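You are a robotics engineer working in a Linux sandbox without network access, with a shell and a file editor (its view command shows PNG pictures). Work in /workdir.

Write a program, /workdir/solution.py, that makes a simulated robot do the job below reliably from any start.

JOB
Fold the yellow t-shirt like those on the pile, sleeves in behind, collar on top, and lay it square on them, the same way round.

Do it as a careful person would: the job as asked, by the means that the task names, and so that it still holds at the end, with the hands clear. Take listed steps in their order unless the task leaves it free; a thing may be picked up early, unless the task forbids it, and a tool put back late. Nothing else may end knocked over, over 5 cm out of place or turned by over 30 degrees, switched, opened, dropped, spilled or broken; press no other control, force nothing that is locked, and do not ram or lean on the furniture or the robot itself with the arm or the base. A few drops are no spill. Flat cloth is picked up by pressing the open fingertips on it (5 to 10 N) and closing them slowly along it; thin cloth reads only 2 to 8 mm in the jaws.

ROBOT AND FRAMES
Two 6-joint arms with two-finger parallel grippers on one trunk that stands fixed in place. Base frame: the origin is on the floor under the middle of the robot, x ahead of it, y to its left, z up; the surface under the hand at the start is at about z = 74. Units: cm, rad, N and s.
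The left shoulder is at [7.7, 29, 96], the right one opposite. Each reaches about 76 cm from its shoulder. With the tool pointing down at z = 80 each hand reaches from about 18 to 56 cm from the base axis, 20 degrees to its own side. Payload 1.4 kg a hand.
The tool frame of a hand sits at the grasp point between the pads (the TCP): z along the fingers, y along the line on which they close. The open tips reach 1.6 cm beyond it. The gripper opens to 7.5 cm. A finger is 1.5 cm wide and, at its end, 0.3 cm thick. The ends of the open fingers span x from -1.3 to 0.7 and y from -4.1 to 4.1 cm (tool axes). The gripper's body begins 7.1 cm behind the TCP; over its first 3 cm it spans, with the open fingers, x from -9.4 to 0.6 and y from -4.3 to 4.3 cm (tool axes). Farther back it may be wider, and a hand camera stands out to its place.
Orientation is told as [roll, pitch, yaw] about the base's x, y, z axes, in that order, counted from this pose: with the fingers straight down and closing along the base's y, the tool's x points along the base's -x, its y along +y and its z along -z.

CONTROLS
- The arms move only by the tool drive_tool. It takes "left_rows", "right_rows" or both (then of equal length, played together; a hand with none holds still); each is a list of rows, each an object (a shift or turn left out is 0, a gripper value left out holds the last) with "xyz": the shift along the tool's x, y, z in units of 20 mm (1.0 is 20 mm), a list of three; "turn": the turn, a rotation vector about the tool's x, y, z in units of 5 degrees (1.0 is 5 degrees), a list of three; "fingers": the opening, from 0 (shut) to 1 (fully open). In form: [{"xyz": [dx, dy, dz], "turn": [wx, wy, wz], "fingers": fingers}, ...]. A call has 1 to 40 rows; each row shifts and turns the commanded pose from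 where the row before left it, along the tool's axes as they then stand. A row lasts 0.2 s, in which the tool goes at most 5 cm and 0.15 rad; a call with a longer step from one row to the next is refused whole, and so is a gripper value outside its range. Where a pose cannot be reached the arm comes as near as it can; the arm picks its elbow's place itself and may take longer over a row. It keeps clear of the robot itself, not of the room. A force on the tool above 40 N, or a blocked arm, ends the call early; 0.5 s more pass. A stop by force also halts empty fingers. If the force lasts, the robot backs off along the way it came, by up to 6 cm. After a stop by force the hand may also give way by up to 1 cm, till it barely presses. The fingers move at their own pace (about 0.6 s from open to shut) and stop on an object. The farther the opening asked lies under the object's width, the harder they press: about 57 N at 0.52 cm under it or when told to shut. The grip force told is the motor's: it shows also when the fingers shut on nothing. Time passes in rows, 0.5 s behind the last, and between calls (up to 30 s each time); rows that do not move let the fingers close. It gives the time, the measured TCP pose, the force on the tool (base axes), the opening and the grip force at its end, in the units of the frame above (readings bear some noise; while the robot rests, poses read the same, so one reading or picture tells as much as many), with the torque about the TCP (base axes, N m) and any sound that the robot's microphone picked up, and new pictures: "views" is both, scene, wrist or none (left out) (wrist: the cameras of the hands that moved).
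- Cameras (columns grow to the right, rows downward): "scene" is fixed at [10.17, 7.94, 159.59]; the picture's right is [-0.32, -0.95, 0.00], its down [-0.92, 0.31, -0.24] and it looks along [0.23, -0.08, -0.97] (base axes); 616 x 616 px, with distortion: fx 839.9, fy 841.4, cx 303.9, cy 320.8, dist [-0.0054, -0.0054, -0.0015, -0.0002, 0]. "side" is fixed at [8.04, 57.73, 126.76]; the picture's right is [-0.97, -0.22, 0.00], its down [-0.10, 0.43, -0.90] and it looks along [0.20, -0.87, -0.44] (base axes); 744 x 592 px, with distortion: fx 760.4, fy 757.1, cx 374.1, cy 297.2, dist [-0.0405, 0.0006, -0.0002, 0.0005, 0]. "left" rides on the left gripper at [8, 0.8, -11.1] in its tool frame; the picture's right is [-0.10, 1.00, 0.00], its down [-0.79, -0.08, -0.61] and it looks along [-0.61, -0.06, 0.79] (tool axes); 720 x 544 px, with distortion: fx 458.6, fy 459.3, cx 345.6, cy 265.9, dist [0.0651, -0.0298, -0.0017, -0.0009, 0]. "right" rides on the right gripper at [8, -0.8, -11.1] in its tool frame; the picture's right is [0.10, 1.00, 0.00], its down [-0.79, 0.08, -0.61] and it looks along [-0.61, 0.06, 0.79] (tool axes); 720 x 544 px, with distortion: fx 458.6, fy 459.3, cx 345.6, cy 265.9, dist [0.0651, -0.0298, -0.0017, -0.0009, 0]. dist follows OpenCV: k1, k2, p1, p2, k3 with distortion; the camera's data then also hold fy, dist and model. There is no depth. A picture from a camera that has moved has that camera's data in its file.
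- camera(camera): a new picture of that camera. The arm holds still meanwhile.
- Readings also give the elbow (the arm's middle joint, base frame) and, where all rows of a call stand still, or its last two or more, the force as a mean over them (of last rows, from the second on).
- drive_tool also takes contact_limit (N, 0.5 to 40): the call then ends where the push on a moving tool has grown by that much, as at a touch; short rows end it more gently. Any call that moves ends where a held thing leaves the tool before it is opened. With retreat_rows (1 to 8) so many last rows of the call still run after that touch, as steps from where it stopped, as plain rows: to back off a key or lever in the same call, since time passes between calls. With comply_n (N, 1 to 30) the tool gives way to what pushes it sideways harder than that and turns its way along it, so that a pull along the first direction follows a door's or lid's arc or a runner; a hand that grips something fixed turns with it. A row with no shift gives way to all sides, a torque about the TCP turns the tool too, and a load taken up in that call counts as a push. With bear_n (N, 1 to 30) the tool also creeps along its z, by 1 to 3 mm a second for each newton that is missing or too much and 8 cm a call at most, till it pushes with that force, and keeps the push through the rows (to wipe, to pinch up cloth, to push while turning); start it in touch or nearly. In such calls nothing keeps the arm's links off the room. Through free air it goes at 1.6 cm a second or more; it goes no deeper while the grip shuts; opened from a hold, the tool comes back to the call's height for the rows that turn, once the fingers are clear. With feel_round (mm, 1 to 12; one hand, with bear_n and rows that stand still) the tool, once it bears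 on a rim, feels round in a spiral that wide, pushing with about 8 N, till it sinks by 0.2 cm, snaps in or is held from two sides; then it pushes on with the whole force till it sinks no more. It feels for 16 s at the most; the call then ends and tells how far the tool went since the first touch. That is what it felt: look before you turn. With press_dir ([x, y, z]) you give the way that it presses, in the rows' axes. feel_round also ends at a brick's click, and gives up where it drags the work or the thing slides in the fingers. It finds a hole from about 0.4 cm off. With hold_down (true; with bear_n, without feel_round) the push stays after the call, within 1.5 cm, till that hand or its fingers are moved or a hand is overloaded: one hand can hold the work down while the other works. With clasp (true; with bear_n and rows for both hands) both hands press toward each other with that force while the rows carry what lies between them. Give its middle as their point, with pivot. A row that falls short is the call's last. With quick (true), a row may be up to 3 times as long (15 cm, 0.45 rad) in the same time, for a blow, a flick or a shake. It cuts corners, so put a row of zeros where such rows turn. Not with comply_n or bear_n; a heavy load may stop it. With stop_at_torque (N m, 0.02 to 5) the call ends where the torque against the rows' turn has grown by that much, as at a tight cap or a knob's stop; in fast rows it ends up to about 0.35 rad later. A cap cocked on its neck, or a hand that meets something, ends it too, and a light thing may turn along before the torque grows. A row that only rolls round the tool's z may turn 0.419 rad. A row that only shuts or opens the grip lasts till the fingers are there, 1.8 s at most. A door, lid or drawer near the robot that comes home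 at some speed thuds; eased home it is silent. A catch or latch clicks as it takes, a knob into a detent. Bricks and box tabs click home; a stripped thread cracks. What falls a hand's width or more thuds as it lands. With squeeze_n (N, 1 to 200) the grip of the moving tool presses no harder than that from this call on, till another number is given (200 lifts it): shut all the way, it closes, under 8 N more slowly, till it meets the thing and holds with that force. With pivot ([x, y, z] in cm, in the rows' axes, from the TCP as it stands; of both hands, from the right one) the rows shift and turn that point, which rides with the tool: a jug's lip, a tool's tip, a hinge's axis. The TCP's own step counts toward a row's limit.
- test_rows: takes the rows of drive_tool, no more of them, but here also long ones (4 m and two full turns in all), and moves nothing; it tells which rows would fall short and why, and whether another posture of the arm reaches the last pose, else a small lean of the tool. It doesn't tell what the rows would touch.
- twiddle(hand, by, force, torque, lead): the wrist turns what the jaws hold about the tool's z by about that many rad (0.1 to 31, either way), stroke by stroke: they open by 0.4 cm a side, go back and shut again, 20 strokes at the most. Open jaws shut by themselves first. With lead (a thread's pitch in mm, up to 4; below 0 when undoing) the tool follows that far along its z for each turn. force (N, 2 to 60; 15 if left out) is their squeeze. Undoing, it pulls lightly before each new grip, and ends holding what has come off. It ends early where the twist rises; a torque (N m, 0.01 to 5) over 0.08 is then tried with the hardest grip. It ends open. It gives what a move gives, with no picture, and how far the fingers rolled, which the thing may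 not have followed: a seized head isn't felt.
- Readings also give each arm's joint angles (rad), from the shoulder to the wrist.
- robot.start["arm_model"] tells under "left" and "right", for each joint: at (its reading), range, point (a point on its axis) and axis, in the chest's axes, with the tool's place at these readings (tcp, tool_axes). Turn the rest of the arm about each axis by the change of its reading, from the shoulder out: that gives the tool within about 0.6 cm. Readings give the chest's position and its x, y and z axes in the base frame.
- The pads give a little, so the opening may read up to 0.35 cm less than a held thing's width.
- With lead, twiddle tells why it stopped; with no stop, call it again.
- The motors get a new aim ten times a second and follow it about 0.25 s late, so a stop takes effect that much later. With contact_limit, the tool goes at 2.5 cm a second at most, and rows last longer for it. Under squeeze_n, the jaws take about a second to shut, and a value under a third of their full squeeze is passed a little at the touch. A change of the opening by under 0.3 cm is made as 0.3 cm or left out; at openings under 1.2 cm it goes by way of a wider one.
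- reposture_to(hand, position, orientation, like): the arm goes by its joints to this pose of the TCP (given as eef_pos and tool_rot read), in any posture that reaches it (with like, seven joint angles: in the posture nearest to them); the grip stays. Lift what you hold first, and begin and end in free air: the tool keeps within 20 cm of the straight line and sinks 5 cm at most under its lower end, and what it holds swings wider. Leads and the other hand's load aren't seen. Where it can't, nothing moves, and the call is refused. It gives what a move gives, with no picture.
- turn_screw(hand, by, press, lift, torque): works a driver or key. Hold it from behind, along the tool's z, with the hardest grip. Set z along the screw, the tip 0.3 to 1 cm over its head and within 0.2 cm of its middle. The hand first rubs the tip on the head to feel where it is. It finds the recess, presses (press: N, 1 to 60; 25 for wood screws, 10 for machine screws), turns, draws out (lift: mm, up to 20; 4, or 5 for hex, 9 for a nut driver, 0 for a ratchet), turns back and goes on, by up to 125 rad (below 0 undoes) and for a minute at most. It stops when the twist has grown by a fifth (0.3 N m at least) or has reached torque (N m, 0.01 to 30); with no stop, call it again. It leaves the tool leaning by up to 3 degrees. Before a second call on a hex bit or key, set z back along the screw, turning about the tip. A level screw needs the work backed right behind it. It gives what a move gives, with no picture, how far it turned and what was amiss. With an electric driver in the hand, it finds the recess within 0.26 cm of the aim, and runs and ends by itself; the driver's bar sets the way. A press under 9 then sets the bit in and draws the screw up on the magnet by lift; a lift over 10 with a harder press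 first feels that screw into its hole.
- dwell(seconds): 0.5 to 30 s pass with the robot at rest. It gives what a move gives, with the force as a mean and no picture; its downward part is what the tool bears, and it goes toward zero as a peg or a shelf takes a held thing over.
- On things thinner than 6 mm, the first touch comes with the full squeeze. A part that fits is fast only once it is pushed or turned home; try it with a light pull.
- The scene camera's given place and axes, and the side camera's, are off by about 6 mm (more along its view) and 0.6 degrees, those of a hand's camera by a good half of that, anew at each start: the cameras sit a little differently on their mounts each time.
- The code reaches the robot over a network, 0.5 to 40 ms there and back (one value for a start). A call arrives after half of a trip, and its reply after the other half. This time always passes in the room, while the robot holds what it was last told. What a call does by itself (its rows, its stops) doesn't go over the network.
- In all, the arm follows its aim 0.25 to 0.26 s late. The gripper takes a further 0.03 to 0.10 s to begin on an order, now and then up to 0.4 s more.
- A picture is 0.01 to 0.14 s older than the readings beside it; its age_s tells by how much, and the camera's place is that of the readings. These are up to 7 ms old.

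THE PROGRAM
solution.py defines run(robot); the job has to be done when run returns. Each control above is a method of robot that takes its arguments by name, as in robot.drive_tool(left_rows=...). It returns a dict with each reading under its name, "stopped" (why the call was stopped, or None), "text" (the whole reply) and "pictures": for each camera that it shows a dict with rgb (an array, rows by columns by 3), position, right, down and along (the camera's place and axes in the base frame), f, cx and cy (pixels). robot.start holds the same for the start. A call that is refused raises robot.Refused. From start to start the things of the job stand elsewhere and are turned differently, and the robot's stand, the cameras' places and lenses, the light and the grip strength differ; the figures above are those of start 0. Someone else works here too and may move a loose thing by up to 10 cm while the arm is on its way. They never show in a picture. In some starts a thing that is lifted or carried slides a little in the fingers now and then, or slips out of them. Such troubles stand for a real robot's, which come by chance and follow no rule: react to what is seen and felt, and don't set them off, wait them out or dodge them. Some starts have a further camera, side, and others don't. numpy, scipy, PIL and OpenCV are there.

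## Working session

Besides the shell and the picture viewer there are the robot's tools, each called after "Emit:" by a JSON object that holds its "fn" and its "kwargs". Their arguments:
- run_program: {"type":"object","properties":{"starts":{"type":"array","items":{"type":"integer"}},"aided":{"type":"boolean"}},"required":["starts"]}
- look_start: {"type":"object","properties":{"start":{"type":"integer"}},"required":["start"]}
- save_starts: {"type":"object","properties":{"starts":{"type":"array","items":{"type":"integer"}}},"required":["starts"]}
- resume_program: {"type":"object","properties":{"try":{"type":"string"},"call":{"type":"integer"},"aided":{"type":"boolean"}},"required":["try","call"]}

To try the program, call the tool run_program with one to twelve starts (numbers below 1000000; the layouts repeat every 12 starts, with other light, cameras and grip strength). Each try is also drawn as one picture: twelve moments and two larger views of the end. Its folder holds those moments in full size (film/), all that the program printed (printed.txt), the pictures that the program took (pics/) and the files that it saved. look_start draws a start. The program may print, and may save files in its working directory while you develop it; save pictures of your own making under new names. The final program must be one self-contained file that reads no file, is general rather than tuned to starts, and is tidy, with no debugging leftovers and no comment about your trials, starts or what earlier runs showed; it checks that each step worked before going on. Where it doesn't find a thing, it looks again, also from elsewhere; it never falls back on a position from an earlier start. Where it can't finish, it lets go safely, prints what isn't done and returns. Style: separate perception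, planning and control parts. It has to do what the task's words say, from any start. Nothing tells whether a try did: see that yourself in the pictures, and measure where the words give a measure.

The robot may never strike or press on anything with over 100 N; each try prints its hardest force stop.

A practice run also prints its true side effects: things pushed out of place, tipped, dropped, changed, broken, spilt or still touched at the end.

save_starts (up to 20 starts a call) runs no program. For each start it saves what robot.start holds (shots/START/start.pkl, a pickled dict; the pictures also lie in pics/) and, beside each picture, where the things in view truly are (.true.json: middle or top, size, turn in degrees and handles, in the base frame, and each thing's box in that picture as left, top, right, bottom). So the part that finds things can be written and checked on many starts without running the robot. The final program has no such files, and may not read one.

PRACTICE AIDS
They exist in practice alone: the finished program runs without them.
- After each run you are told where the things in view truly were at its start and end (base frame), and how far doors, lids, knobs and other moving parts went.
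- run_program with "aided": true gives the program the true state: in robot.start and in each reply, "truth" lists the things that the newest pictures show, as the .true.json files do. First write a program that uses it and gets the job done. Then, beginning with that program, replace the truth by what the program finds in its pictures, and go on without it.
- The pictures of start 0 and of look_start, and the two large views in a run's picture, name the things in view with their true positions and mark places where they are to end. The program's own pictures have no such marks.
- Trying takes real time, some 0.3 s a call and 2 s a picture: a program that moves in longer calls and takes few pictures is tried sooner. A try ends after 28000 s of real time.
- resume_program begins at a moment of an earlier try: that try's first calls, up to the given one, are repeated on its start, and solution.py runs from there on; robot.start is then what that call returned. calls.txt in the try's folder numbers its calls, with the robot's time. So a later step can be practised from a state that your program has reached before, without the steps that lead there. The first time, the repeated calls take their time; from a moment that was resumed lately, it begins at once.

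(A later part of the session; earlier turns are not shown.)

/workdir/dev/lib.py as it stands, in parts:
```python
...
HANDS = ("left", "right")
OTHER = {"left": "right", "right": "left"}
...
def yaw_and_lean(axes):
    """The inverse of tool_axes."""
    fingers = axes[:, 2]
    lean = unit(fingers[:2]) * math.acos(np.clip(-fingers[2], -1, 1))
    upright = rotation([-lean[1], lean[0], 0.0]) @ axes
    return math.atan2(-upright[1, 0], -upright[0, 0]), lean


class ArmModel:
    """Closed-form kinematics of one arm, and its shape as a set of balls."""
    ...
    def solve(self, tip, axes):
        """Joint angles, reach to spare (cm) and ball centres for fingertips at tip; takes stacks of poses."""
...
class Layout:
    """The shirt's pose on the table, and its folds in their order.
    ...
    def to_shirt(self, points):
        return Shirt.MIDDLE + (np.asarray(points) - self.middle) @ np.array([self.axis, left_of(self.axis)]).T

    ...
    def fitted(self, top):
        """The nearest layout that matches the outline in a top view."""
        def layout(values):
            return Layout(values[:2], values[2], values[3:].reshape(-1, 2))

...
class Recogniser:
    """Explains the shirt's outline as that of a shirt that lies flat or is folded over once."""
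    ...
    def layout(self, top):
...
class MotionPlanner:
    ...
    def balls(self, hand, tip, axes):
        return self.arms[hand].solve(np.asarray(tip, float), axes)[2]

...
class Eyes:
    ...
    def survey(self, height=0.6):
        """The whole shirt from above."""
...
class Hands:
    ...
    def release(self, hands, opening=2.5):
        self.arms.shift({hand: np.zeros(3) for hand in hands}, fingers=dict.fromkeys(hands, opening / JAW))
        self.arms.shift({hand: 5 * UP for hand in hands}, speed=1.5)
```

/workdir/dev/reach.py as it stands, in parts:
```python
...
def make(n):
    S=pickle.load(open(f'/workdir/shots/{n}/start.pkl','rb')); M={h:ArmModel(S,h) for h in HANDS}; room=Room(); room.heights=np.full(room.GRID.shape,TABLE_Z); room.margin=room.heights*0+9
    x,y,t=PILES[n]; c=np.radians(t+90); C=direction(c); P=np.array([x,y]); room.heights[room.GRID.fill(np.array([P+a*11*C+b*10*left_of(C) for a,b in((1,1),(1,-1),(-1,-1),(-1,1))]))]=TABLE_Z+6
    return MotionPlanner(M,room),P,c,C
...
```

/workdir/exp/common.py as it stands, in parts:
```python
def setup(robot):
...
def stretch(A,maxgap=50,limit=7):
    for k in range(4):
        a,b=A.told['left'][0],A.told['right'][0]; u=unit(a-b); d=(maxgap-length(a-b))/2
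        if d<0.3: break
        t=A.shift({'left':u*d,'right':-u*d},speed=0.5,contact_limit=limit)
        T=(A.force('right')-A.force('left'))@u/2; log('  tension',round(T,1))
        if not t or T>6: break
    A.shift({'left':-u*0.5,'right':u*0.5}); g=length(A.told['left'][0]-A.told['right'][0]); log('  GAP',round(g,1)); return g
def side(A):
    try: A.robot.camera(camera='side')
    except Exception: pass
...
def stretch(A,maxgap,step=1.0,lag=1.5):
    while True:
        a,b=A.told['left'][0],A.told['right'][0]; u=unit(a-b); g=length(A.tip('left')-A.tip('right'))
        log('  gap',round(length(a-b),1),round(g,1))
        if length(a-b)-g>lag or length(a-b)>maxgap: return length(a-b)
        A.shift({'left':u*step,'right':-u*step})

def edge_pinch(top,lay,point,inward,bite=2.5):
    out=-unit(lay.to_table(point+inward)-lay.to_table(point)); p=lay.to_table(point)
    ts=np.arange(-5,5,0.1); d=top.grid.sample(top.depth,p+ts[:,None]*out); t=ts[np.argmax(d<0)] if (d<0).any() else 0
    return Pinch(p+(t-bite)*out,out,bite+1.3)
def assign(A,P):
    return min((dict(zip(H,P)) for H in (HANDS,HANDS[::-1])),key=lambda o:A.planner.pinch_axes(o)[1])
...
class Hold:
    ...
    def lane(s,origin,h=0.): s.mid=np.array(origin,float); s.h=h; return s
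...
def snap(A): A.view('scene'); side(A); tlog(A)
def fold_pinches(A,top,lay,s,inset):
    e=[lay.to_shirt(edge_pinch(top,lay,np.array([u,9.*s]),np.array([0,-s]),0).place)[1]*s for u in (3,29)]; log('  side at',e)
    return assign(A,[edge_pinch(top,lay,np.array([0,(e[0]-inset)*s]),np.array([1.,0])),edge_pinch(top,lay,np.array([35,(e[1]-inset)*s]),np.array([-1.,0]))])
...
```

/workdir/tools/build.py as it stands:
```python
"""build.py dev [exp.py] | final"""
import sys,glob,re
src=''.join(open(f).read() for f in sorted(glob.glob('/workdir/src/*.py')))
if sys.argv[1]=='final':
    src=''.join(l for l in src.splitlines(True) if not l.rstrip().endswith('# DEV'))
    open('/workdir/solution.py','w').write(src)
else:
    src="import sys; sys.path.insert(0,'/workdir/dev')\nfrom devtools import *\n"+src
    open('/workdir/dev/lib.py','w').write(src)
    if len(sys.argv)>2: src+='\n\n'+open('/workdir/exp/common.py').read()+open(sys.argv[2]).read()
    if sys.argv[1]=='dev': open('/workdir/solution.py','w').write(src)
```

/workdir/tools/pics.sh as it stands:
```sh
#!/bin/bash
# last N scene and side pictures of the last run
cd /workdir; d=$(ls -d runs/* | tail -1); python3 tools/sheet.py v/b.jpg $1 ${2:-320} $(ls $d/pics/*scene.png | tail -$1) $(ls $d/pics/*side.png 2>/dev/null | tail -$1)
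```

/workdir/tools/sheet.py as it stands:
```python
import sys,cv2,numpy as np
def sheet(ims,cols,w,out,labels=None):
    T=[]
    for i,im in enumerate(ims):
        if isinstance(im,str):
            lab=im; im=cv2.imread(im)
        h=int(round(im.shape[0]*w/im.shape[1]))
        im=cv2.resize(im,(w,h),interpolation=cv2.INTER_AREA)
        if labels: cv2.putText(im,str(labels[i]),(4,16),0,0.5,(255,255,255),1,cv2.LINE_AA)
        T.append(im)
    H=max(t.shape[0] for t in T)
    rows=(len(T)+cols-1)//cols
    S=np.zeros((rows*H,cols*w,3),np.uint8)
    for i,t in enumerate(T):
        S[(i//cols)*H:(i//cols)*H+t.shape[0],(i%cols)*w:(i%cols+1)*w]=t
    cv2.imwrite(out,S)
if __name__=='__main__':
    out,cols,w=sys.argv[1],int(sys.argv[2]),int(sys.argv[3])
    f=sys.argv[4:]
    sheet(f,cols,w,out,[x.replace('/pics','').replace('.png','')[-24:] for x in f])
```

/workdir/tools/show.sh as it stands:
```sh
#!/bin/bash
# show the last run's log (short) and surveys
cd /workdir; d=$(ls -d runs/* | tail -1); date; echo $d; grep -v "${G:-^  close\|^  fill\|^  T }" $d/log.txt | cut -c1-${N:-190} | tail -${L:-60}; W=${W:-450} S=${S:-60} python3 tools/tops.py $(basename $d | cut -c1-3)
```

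```bash
cd /workdir; G="^  fill\|^  gap\|^t=" W=400 S=48 L=42 N=150 tools/show.sh; d=$(ls -d runs/* | tail -1); python3 tools/sheet.py v/b.jpg 3 400 $(ls $d/pics/*scene.png | tail -6)
```

```text
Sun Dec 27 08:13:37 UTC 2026
runs/031_start2
resumed /workdir/runs/019_start2/cmd.jsonl
  T [[46.9, 31.2, 74.2], [21.9, 27.5, 75.2], [25.0, -1.1, 75.1], [57.7, 5.0, 74.4]] [37.3, -6.6, 74.2] 0.9 77.2
  SURVEY 1 area 1131 t 242.7
Layout(middle=array([35.4, 11.8]), turn=4.813192517731773, folds=array([[ 4.7, 14.8]]), misfit=0.34140602097013684)
  side at [14.499999999999977, 14.499999999999977]
  pinch {'left': (array([43.9, 29.8]), 3.0, array([0., 0.])), 'right': (array([47. , -0.3]), 4.0, array([12. ,  0.8]))} 0.07
  close left [ 0.6 -0.4] 0.69
  close right [-0.8 -1.3] 0.58
  g 30.299999999999965
  T [[31.8, 29.8, 74.6], [45.3, 29.0, 74.2], [55.5, 0.9, 74.9], [39.1, 1.3, 74.7]] [35.4, -6.7, 74.4] 0.71 76.8
  SURVEY 2 area 890 t 278.0
Layout(middle=array([34.5, 11.5]), turn=4.666659048730232, folds=array([[4.8, 7.8]]), misfit=0.49378711398396086)
  side at [8.699999999999985, 7.399999999999989]
  pinch {'left': (array([28.2, 28.9]), 2.0, array([-6. , -0.2])), 'right': (array([28. , -3.6]), -2.0, array([-6. ,  0.2]))} 0.09
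  close left [0.6 0.1] 0.52
  close right [-0.8  0. ] 0.68
  HOLD 32.5 [0.28, 0.19]
  T [[32.2, 29.9, 89.4], [38.0, 26.7, 74.2], [43.5, -1.8, 74.9], [33.2, 2.5, 80.2]] [30.3, -7.3, 87.2] 0.38 91.2
  T [[50.2, 29.1, 76.6], [38.9, 25.2, 74.2], [47.8, -1.9, 74.1], [40.7, 0.6, 75.1]] [46.4, -9.0, 75.1] 0.48 78.4
  T [[32.2, 29.8, 89.4], [37.8, 26.5, 74.2], [43.7, -1.9, 75.0], [31.6, 1.7, 79.3]] [30.4, -7.6, 87.2] 0.38 91.2
  T [[50.1, 29.0, 76.6], [37.8, 25.2, 74.2], [46.4, -2.2, 74.1], [40.0, 0.3, 75.1]] [45.9, -9.4, 74.9] 0.5 78.2
  T [[32.4, 29.9, 90.9], [35.9, 26.5, 74.2], [41.9, -2.0, 75.0], [31.1, 1.8, 80.4]] [30.3, -7.5, 88.7] 0.33 92.8
  T [[50.1, 28.9, 76.5], [35.7, 25.2, 74.2], [45.5, -2.3, 74.1], [40.0, 1.0, 75.1]] [45.6, -9.4, 75.0] 0.52 78.1
  T [[32.4, 29.9, 90.9], [35.9, 26.5, 74.2], [41.8, -2.0, 75.1], [31.1, 1.9, 80.1]] [30.2, -7.5, 88.7] 0.33 92.8
  T [[50.2, 28.9, 76.5], [35.7, 25.1, 74.2], [43.0, -2.5, 74.3], [40.0, 0.7, 74.7]] [45.6, -9.4, 74.9] 0.54 78.1
  T [[32.5, 29.9, 91.8], [34.8, 26.5, 74.2], [40.2, -2.1, 75.1], [30.9, 1.7, 80.9]] [30.2, -7.4, 89.7] 0.29 93.8
  T [[50.2, 28.9, 76.5], [34.7, 25.0, 74.1], [41.5, -2.7, 74.5], [39.9, 0.9, 74.8]] [45.6, -9.4, 75.1] 0.56 78.1
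  T [[51.0, 29.5, 74.2], [35.0, 24.7, 74.1], [41.5, -2.8, 74.7], [40.0, 0.7, 74.8]] [45.9, -9.2, 74.2] 0.59 77.1
  SURVEY 3 area 730 t 359.0
```

View /workdir/v/b.jpg

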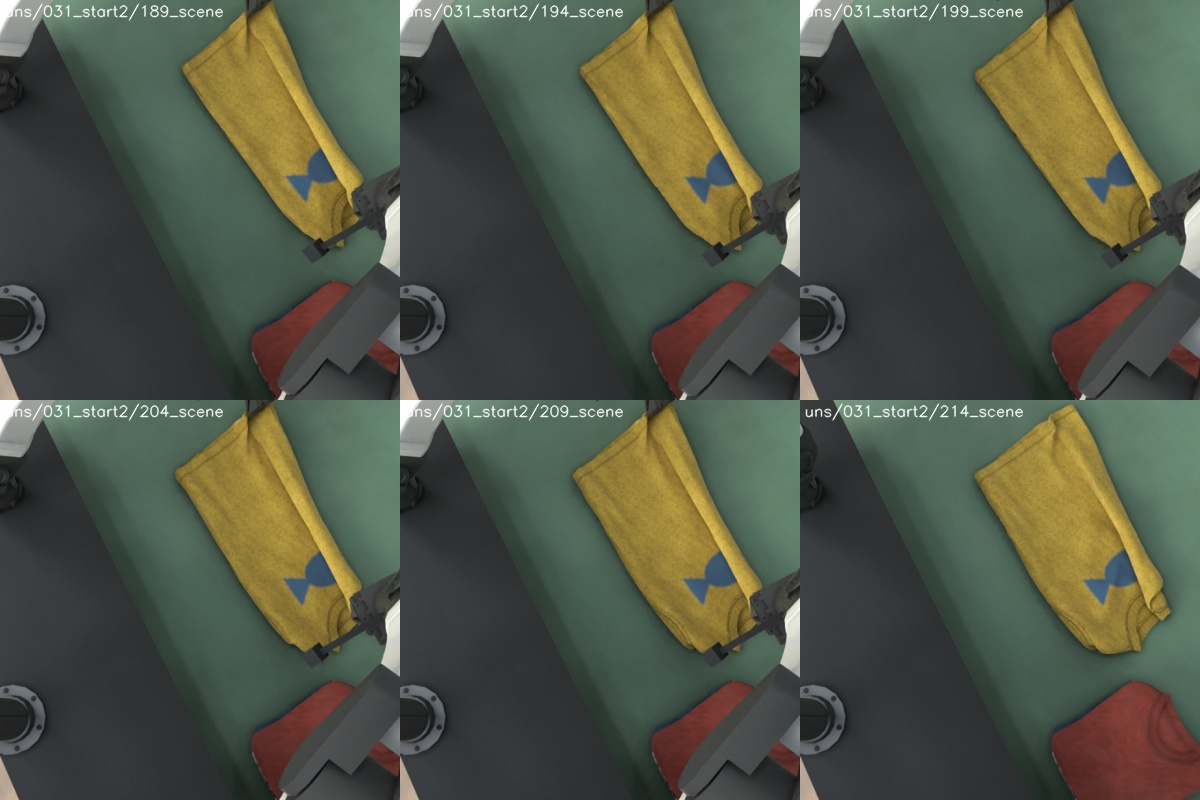

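```bash
cd /workdir; cat >> exp/common.py <<'EOF'
def u_lay(H,L,ex,dx=1.0,end=0.):
    """lane heading = final travel; L = hanging length to the side seam"""
    z=L-ex; r=-(L-ex)-1
    H.go((-6,12),(r+22,L+12),speed=3); H.stretch()
    H.go((r+24,L+9),(r+18,L-7),(r+6,L-7),(r,z),(r+1,z-1),(r+6+dx,z-6),(r+10+dx,z-10),(end,2.5)); snap(H.A)
def edges(top,lay):
    L=lay.to_shirt(top.points); log('  edges',[np.percentile(L[abs(L[:,0]-u)<1.5,1],[0.3,99.7]).round(1).tolist() for u in (3,11,19,28)],np.percentile(L[:,0],[0.2,99.8]))
EOF
cat > exp/e6.py <<'EOF'
def main(robot):
    A,E,Hd,room=setup(robot); R=Recogniser()
    top=E.survey(); lay=R.layout(top); log(lay); s=1
    e=14.5; pin=assign(A,[edge_pinch(top,lay,np.array([0,e-3.0]),np.array([1.,0])),edge_pinch(top,lay,np.array([34.4,e-3.0]),np.array([-1.,0]))])
    H=Hold(A,Hd,top,pin).lane((49,13)); u_lay(H,25.6,3.5); Hd.release(HANDS)
    top=E.survey(); lay=Layout(np.array([38,12.]),-np.pi/2,np.array([[-np.pi/2,8.5],[np.pi/2,13.5]])).fitted(top); log(lay); edges(top,lay)
    H=Hold(A,Hd,top,fold_pinches(A,top,lay,-1,1.8)); H.lane((30,13)); H.h=0
    go=H.go; H.go=lambda *w,**k: go(*[(-x,z) for x,z in w],**k)
    u_lay(H,14.3+lay.folds[0,1]-1.8,3.5); Hd.release(HANDS)
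    top=E.survey(); lay=Layout(np.array([37,12.]),-np.pi/2,np.array([[-np.pi/2,8.5],[np.pi/2,8.5]])).fitted(top); log(lay); edges(top,lay); side(A)
    pin={'left':edge_pinch(top,lay,np.array([18.,9]),np.array([0,-1.])),'right':edge_pinch(top,lay,np.array([18.,-9]),np.array([0,1.]))}
    H=Hold(A,Hd,top,pin); H.go((0,8),(0,23)); snap(A)
    H.go((-4,14),(-10,12),(-18,3)); snap(A); Hd.release(HANDS)
    top=E.survey(1.5); side(A)
EOF
python3 tools/build.py dev exp/e6.py
```

```text
(no output)
```

Emit:
{"fn": "resume_program", "kwargs": {"try": "019_start2", "call": 120, "aided": true}}

```text
start 2: the program ran to its end; ended at 325 s after 46 calls; force stops 0; side effects: none; picture: runs/032_start2/film.png
truly, at the start (base frame, cm): yellow t-shirt middle [36.7, 1.5, 76.2], its own corners (two of the hem, then the upper outer ends) [[32.2, -4.2, 75.7], [31.8, -1.0, 74.1], [37.6, -1.3, 74.1], [29.4, 10.5, 74.1]], the middle of its top edge [39.8, 3.7, 74.4], 23% lying open; folded red t-shirt middle [31.5, -24.2, 79.1], turned -86.0 degrees; folded white t-shirt middle [31.4, -24.6, 77.0], turned -85.0 degrees; folded blue t-shirt middle [32.0, -24.2, 75.0], turned -88.0 degrees
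truly, at the end (base frame, cm): yellow t-shirt middle [36.9, 9.4, 74.7], its own corners (two of the hem, then the upper outer ends) [[47.7, 28.7, 76.1], [29.8, 28.8, 74.1], [39.0, 1.1, 75.1], [41.2, 0.9, 74.1]], the middle of its top edge [34.5, -6.8, 74.2], 64% lying open; folded red t-shirt middle [31.5, -24.2, 79.1], turned -86.0 degrees; folded white t-shirt middle [31.4, -24.6, 77.0], turned -85.0 degrees; folded blue t-shirt middle [32.0, -24.2, 75.0], turned -88.0 degrees
EXC
```

```bash
cd /workdir; G="^  fill\|^  gap\|^t=" W=400 S=48 L=42 N=170 tools/show.sh; tools/pics.sh 5
```

```text
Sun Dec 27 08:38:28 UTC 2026
runs/032_start2
resumed /workdir/runs/019_start2/cmd.jsonl
  T [[46.9, 31.2, 74.2], [21.9, 27.5, 75.2], [25.0, -1.1, 75.1], [57.7, 5.0, 74.4]] [37.3, -6.6, 74.2] 0.9 77.2
  SURVEY 1 area 1131 t 242.7
Layout(middle=array([35.4, 11.8]), turn=4.813192517731773, folds=array([[ 4.7, 14.8]]), misfit=0.34140602097013684)
  pinch {'left': (array([45.1, 29.8]), 3.0, array([0., 0.])), 'right': (array([48.1,  0.4]), 4.0, array([12. ,  0.8]))} 0.07
  close left [ 0.8 -0.4] 0.71
  close right [-0.8 -1.3] 0.57
  HOLD 29.6 [0.25, 0.19]
  T [[51.7, 28.5, 76.0], [34.4, 29.0, 74.2], [34.2, 1.9, 74.2], [47.9, 1.3, 74.1]] [38.5, -7.2, 74.2] 0.66 77.7
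  T [[52.6, 28.8, 74.5], [34.7, 28.9, 74.2], [34.2, 1.9, 74.2], [47.5, 1.4, 74.1]] [38.3, -7.2, 74.2] 0.66 76.7
  SURVEY 2 area 828 t 284.6
Layout(middle=array([38.9, 11.4]), turn=-1.5982586955505846, folds=array([[-1.5,  8.4],
       [ 1.5, 13.5]]), misfit=0.35130749936125044)
  edges [[-8.7, 14.1], [-8.9, 13.8], [-8.9, 13.5], [-8.2, 12.9]] [-0.6 37.9]
  side at [8.799999999999985, 8.199999999999982]
  pinch {'left': (array([32.4, 29.2]), 2.0, array([0., 0.])), 'right': (array([32.1, -2.7]), 4.0, array([0., 0.]))} 0.06
  close left [0.4 0.3] 0.63
  close right [-0.8 -0.3] 0.5
  HOLD 31.9 [0.25, 0.62]
  T [[47.8, 29.0, 76.3], [30.3, 30.0, 74.1], [38.9, 1.2, 75.2], [41.2, 0.9, 74.1]] [34.3, -6.8, 74.2] 0.65 77.0
  T [[47.7, 28.7, 76.1], [29.8, 28.8, 74.1], [39.0, 1.1, 75.1], [41.2, 0.9, 74.1]] [34.5, -6.8, 74.2] 0.64 76.9
  SURVEY 3 area 808 t 319.6
Layout(middle=array([35.5, 11.4]), turn=-1.5886393448886684, folds=array([[-1.5,  8.7],
       [ 1.6, 12.9]]), misfit=0.23501847120623132)
  edges [[-9.0, 12.2], [-9.1, 13.0], [-8.9, 13.1], [-8.5, 13.0]] [-0.4 37.5]
  pinch {'left': (array([46.2, 12.2]), -83.0, array([ 0.7, -6. ])), 'right': (array([28.9, 12.5]), 84.0, array([0.7, 6. ]))} 0.16
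  violation 0.25
.py", line 1040, in aim
    self.arms.move({hand: [self.eyes.rise(hand), Goal(above(pinch.middle, max(TRAVEL, pinch.height + 6)), fingers=1.0),
    ~~~~~~~~~~~~~~^^^^^^^^^^^^^^^^^^^^^^^^^^^^^^^^^^^^^^^^^^^^^^^^^^^^^^^^^^^^^^^^^^^^^^^^^^^^^^^^^^^^^^^^^^^^^^^^^^^^^
                           Goal(above(pinch.middle, pinch.height + self.HOVER), axes[hand])]
                           ^^^^^^^^^^^^^^^^^^^^^^^^^^^^^^^^^^^^^^^^^^^^^^^^^^^^^^^^^^^^^^^^^
                    for hand, pinch in pinches.items()})
                    ^^^^^^^^^^^^^^^^^^^^^^^^^^^^^^^^^^^^
  File "solution.py", line 930, in move
    return self.play(tracks, **options)
           ~~~~~~~~~^^^^^^^^^^^^^^^^^^^
  File "solution.py", line 897, in play
    raise Trouble("a move ended early: " + str(stopped))
<run_path>.Trouble: a move ended early: row 19 (row 19: the arm would meet the other arm; short by 0.7 cm and 0.0 rad)
```

View /workdir/v/a.jpg

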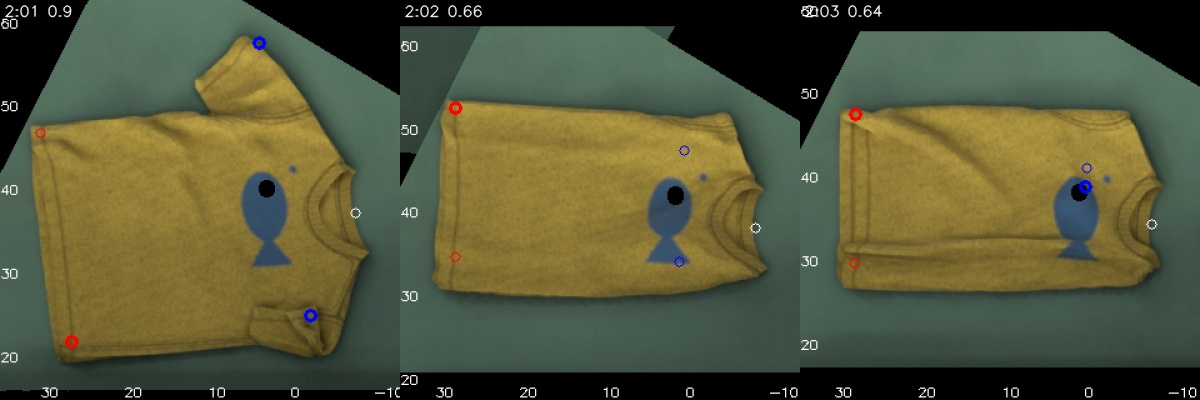

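```bash
cd /workdir; cat > dev/chk.py <<'EOF'
import sys;sys.path.insert(0,'/workdir/dev')
from reach import *
pl,*_=make(2)
def show(poses):
    B={h:pl.balls(h,*poses[h]) for h in HANDS}; r=ArmModel.BALLS[:,4]; d=cdist(B['left'],B['right'])-r-r[:,None]
    for k in d.argsort(None)[:4]:
        i,j=np.unravel_index(k,d.shape); print('  ',i,j,round(d[i,j],1),B['left'][i],B['right'][j])
    return B
for run,t in (('032',None),('026',316.0)):
    L=[json.loads(l) for l in open(f'/workdir/runs/{run}_start2/cmd.jsonl')]; e=L[-1] if t is None else min(L,key=lambda e:abs(e['t']-t))
    poses={h:(np.array(e['sent'][h][0]),np.array(e['sent'][h][1])) for h in HANDS}; print(run,{h:(p[0],np.degrees(yaw_and_lean(p[1])[0]).round(),np.degrees(yaw_and_lean(p[1])[1])) for h,p in poses.items()}); B=show(poses)
    for h in HANDS:
        a=np.r_[pl.arms[h].base,96.]; seg=a+np.linspace(0,1,10)[:,None]*(B[h][0]-a); d=cdist(seg,B[OTHER[h]])-ArmModel.BALLS[:,4]; i,j=np.unravel_index(d.argmin(),d.shape); print('   upper',h,i,j,round(d.min(),1),B[h][0], np.degrees(pl.arms[h].solve(*poses[h])[0]))
EOF
python3 dev/chk.py; tail -3 runs/032_start2/calls.txt; ls runs/032_start2/film | tail -3; grep -rn "BALLS\|test_rows" dev/kin.py dev/ctl.py dev/t.py | head -5
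```

```text
032 {'left': (array([49.2, 11.1, 87. ]), -70.0, array([ 7.7, -4.3])), 'right': (array([28.4,  9.3, 85.8]), 79.0, array([-9.7, 13.8]))}
   12 4 3.3 [ 44.4  19.8 100.5] [ 38.2  18.  104.3]
   2 4 3.8 [ 39.   14.  113.2] [ 38.2  18.  104.3]
   2 5 3.9 [ 39.   14.  113.2] [ 35.1  13.3 104.6]
   13 4 4.6 [ 46.1  15.  102.1] [ 38.2  18.  104.3]
   upper left 9 3 12.4 [ 24.8  20.4 114.2] [ 27.2  46.4  60.3  64.4  89.7 -42.6]
   upper right 9 0 28.3 [ 17.9 -12.3 113.9] [ 56.1  47.1  62.2  64.4  74.2 -21.7]
026 {'left': (array([44.5, 27.7, 77.9]), -34.0, array([-11.4,   7.7])), 'right': (array([34.1, 27.3, 77.3]), 50.0, array([27.2, 27. ]))}
   12 11 3.3 [40.8 30.2 94.1] [36.8 26.1 90.1]
   0 4 4.1 [ 29.8  26.3 110.5] [31.9 30.3 99.7]
   17 17 5.1 [43.1 25.  79.5] [35.7 24.6 78.7]
   17 15 5.3 [43.1 25.  79.5] [35.9 24.5 83.5]
   upper left 8 4 8.4 [ 29.8  26.3 110.5] [  8.9  56.7  67.1  68.7  95.8 -24.7]
   upper right 9 0 29.4 [ 16.7  -5.  103.7] [ 66.8  73.   38.7  32.1 103.5  12.8]
164 319.6 s camera
165 319.9 s camera
166 325.2 s drive_tool
09_314s.png
10_320s.png
11_325s.png
```

View /workdir/runs/032_start2/film.png

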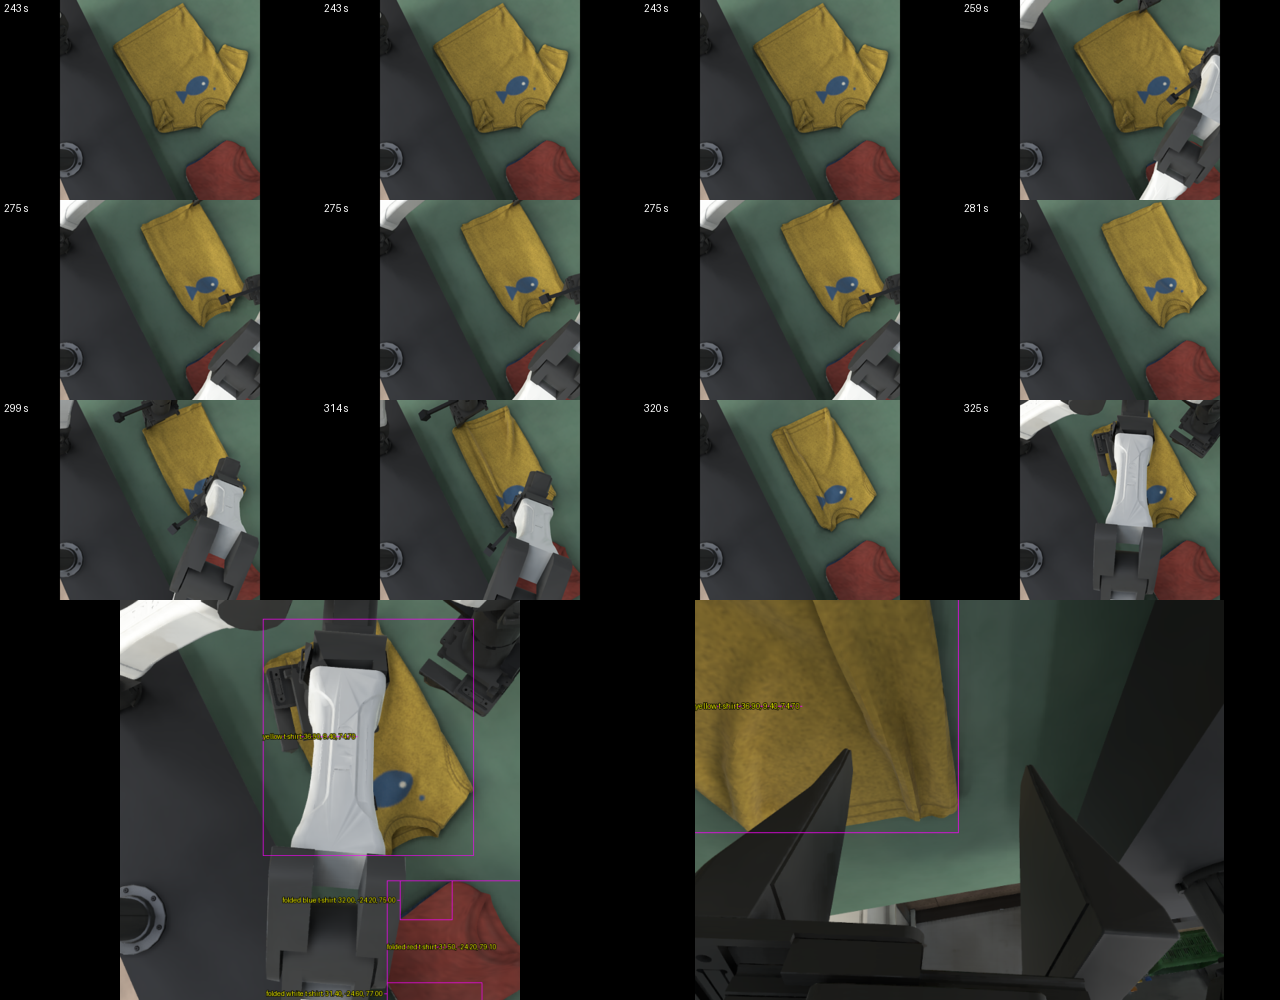

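```bash
cd /workdir && ls && wc -l src/*.py exp/*.py dev/*.py tools/* && cat src/a_geometry.py
```

```text
dev
exp
pics
runs
shots
solution.py
src
start0
tools
v
   228 src/a_geometry.py
   169 src/b_cameras.py
   126 src/c1_scene.py
   117 src/c2_shirt.py
   179 src/d_motion.py
   125 src/f_control.py
   121 src/g_skills.py
    16 exp/calib.py
   131 exp/common.py
    17 exp/e1.py
    18 exp/e2.py
    30 exp/e3.py
    37 exp/e4.py
    11 exp/e5.py
    14 exp/e6.py
    48 dev/ba.py
    52 dev/ba2.py
    68 dev/ba3.py
    31 dev/cam.py
    13 dev/chk.py
   136 dev/ctl.py
    46 dev/devtools.py
    43 dev/fake.py
    20 dev/fit_test.py
    28 dev/fitcol.py
    25 dev/fitcol2.py
    38 dev/kin.py
  1067 dev/lib.py
    36 dev/match.py
    23 dev/reach.py
    26 dev/t.py
    11 tools/build.py
     4 tools/last.sh
     3 tools/pics.sh
    20 tools/sheet.py
     3 tools/show.sh
    28 tools/tops.py
  3108 total
import math
from dataclasses import dataclass, replace
from functools import cached_property

import cv2
import numpy as np
from scipy import ndimage, optimize
from scipy.spatial import cKDTree
from scipy.spatial.distance import cdist
from scipy.spatial.transform import Rotation

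cv2.setNumThreads(1)

# ======================================================================================
# Geometry (base frame, cm and rad)
# ======================================================================================

HANDS = ("left", "right")
OTHER = {"left": "right", "right": "left"}
SIDE = {"left": 1.0, "right": -1.0}
UP = np.array([0.0, 0.0, 1.0])
FINGERS_DOWN = np.diag([-1.0, 1.0, -1.0])
TIP = 1.6          # the fingertips reach this far beyond the TCP
JAW = 7.5          # widest opening
TABLE_Z = 74.0
TRAVEL = 13.0      # at this height the fingertips pass over all that lies on the table


class Trouble(Exception):
    """A step did not work; the caller looks again and tries anew."""


def unit(v):
    v = np.asarray(v, float)
    return v / np.maximum(np.linalg.norm(v, axis=-1, keepdims=True), 1e-9)


def length(v):
    return np.linalg.norm(v, axis=-1)


def wrap(angle):
    return (angle + np.pi) % (2 * np.pi) - np.pi


def heading(v):
    v = np.asarray(v)
    return np.arctan2(v[..., 1], v[..., 0])


def direction(angle):
    return np.stack([np.cos(angle), np.sin(angle)], -1)


def left_of(v):
    v = np.asarray(v)
    return np.stack([-v[..., 1], v[..., 0]], -1)


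def above(xy, height):
    """Points at a height over the table."""
    xy = np.asarray(xy, float)[..., :2]
    return np.concatenate([xy, np.broadcast_to(TABLE_Z + np.asarray(height), xy.shape[:-1])[..., None]], -1)


def rotation(vector):
    vector = np.asarray(vector, float)
    return Rotation.from_rotvec(vector.reshape(-1, 3)).as_matrix().reshape(vector.shape + (3,))


def rotation_vector(matrix):
    return Rotation.from_matrix(matrix).as_rotvec()


def tool_axes(yaw, lean):
    """Fingers down, turned by yaw, then leaned so that they point toward the level vector lean."""
    yaw, lean = np.asarray(yaw, float), np.asarray(lean, float)
    tilt = np.stack([lean[..., 1], -lean[..., 0], np.zeros(lean.shape[:-1])], -1)
    return rotation(tilt) @ rotation(yaw[..., None] * UP) @ FINGERS_DOWN


def yaw_and_lean(axes):
    """The inverse of tool_axes."""
    fingers = axes[:, 2]
    lean = unit(fingers[:2]) * math.acos(np.clip(-fingers[2], -1, 1))
    upright = rotation([-lean[1], lean[0], 0.0]) @ axes
    return math.atan2(-upright[1, 0], -upright[0, 0]), lean


class ArmModel:
    """Closed-form kinematics of one arm, and its shape as a set of balls."""

    # link (0 forearm, 1 wrist, 2 tool), centre in that link's axes, radius
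    BALLS = np.array([
        [0, 0.0, 0.0, 0.0, 5.1], [0, -4.0, 0.2, 8.1, 4.2], [0, 0.2, 0.8, 15.6, 3.5],
        [1, 1.7, 0.0, 0.0, 2.5], [1, -10.5, 0.0, 8.4, 2.5], [1, -5.0, 0.0, 7.5, 2.0], [1, 0.2, 0.9, 7.5, 1.5],
        [2, -3.5, 0.0, -11.5, 3.5], [2, -1.5, 3.0, -8.6, 2.0], [2, -1.5, -3.0, -8.6, 2.0],
        [2, -8.5, 4.0, -7.8, 2.0], [2, -8.5, -3.5, -7.8, 2.0], [2, 8.2, 0.0, -13.0, 1.7], [2, 3.0, 0.0, -14.0, 1.5],
        [2, -3.0, 3.5, -3.8, 1.8], [2, -3.0, -3.5, -3.8, 1.8], [2, 0.0, 3.0, 0.0, 1.2], [2, 0.0, -3.0, 0.0, 1.2]])
    BODY = slice(0, 14)      # all but the fingers
    HAND = slice(3, None)

    def __init__(self, start, hand):
        model = start["arm_model"][hand]
        chest = np.array(start["chest position"])
        point, axis, at = np.array(model["point"]) + chest, np.array(model["axis"]), model["at"]
        forearm = point[4] - point[3]
        wrist = point[5] + axis[5] * ((point[6] - point[5]) @ axis[5])
        self.side = SIDE[hand]
        self.range = np.delete(np.array(model["range"]), 2, 0)
        self.base, self.shoulder_z = point[0, :2], point[1, 2]
        self.shoulder_out = length(point[1, :2] - point[0, :2])
        self.links = length(point[3] - point[1]), length(forearm), length(wrist - point[4])
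        self.crank = at[1] + at[3] - math.atan2(length(forearm[:2]), forearm[2])
        self.wrist = np.array(model["tool_axes"]) @ (wrist - np.array(model["tcp"]) - chest)

    def bearing(self, point):
        return heading(np.asarray(point)[..., :2] - self.base)

    def distance(self, point):
        return length(np.asarray(point)[..., :2] - self.base)

    def solve(self, tip, axes):
        """Joint angles, reach to spare (cm) and ball centres for fingertips at tip; takes stacks of poses."""
        upper, fore, neck = self.links
        fingers = axes[..., 2]
        tcp = tip - TIP * fingers
        wrist = tcp + axes @ self.wrist
        bearing = self.bearing(wrist)
        out = np.stack([np.cos(bearing), np.sin(bearing), 0 * bearing], -1)
        across = np.cross(UP, out)

        def frame(angle):
            sin, cos = np.sin(angle)[..., None], np.cos(angle)[..., None]
            return np.stack([cos * out - sin * UP, across, sin * out + cos * UP], -1)

        pitch = np.arctan2((fingers * out).sum(-1), fingers[..., 2]) % (2 * np.pi)
        radius = self.distance(wrist) - self.shoulder_out - neck * np.sin(pitch)
        rise = wrist[..., 2] - self.shoulder_z - neck * np.cos(pitch)
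        span = np.hypot(radius, rise)
        bend = np.arccos(np.clip((span ** 2 - upper ** 2 - fore ** 2) / (2 * upper * fore), -1, 1))
        shoulder = np.arctan2(radius, rise) - np.arctan2(fore * np.sin(bend), upper + fore * np.cos(bend))
        fore_axes, wrist_axes = frame(shoulder + bend), frame(pitch)
        hinge = wrist_axes[..., 0]
        roll = np.arctan2((axes[..., 0] * np.cross(fingers, hinge)).sum(-1), (axes[..., 0] * hinge).sum(-1))
        swing = np.arcsin(np.clip((fingers * across).sum(-1), -1, 1))
        joints = np.stack([-self.side * bearing, shoulder, bend + self.crank, pitch - shoulder - bend - self.crank,
                           np.pi / 2 + self.side * swing, -self.side * roll], -1)
        knuckle = wrist - neck * wrist_axes[..., 2]
        frames = (knuckle - fore * fore_axes[..., 2], fore_axes), (knuckle, wrist_axes), (tcp, axes)
        balls = [origin[..., None, :] + self.BALLS[self.BALLS[:, 0] == i, 1:4] @ np.swapaxes(link, -1, -2)
                 for i, (origin, link) in enumerate(frames)]
        return joints, upper + fore - span, np.concatenate(balls, -2)

    def joint_room(self, joints):
        return np.minimum(joints - self.range[:, 0], self.range[:, 1] - joints).min(-1)

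    def twists(self, tip, axes):
        """For each joint, the tool's turn and the tip's shift as that joint turns by one rad."""
        wrist = tip - TIP * axes[:, 2] + axes @ self.wrist
        shoulder, elbow, pitch = np.cumsum(self.solve(tip, axes)[0][1:4]) - [0, self.crank, 0]
        out = np.r_[direction(self.bearing(wrist)), 0.0]
        across = np.cross(UP, out)
        pivots = [np.r_[self.base, self.shoulder_z]]
        pivots.append(pivots[0] + self.shoulder_out * out)
        for link, slope in zip(self.links, (shoulder, elbow, pitch)):
            pivots.append(pivots[-1] + link * (math.sin(slope) * out + math.cos(slope) * UP))
        hinges = np.array([UP, across, across, across, math.cos(pitch) * out - math.sin(pitch) * UP, axes[:, 2]])
        return np.hstack([hinges, np.cross(hinges, tip - np.array(pivots + [wrist]))])


class Grid:
    """Square cells on the table; the first index runs along x, the second along y."""

    def __init__(self, low, high, step):
        self.low, self.step = np.asarray(low, float)[:2], step
        self.shape = tuple(np.round((np.asarray(high)[:2] - self.low) / step).astype(int))

    @classmethod
    def around(cls, centre, radius, step):
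        return cls(np.asarray(centre)[:2] - radius, np.asarray(centre)[:2] + radius, step)

    def points(self):
        return self.place(np.moveaxis(np.indices(self.shape), 0, -1))

    def place(self, cells):
        return self.low + self.step * np.asarray(cells)

    def cells(self, points):
        return (np.asarray(points)[..., :2] - self.low) / self.step

    def read(self, layer, points):
        cells = np.clip(np.round(self.cells(points)).astype(int), 0, np.array(self.shape) - 1)
        return layer[cells[..., 0], cells[..., 1]]

    def sample(self, layer, points):
        """Like read, but between the cells too."""
        cells = self.cells(points)
        values = ndimage.map_coordinates(layer, cells.reshape(-1, 2).T, order=1, mode="nearest", output=float)
        return values.reshape(cells.shape[:-1])

    def fill(self, polygon):
        corners = np.round(self.cells(polygon)[:, ::-1] * 16).astype(np.int32)
        return cv2.fillPoly(np.zeros(self.shape, np.uint8), [corners], 1, shift=4) > 0

    def hull(self, points):
        return self.fill(cv2.convexHull(points.astype(np.float32))[:, 0])

    def outline(self, mask):
        """The outer edge of the mask's largest part, counter-clockwise."""
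        contours = cv2.findContours(mask.astype(np.uint8), cv2.RETR_EXTERNAL, cv2.CHAIN_APPROX_NONE)[0]
        return self.place(max(contours, key=cv2.contourArea)[:, 0, ::-1])

    def depth(self, mask):
        """Distance from the mask's edge: positive inside, negative outside."""
        inside, outside = (cv2.distanceTransform(part.astype(np.uint8), cv2.DIST_L2, 5) for part in (mask, ~mask))
        return (np.clip(inside - 0.5, 0, 1e4) - np.clip(outside - 0.5, 0, 1e4)) * self.step

    def grow(self, mask, by):
        return self.depth(mask) > -by

    def area(self, mask):
        return mask.sum() * self.step ** 2


def largest_part(mask):
    labels, count = ndimage.label(mask)
    return labels == 1 + np.bincount(labels.ravel())[1:].argmax() if count else mask
```

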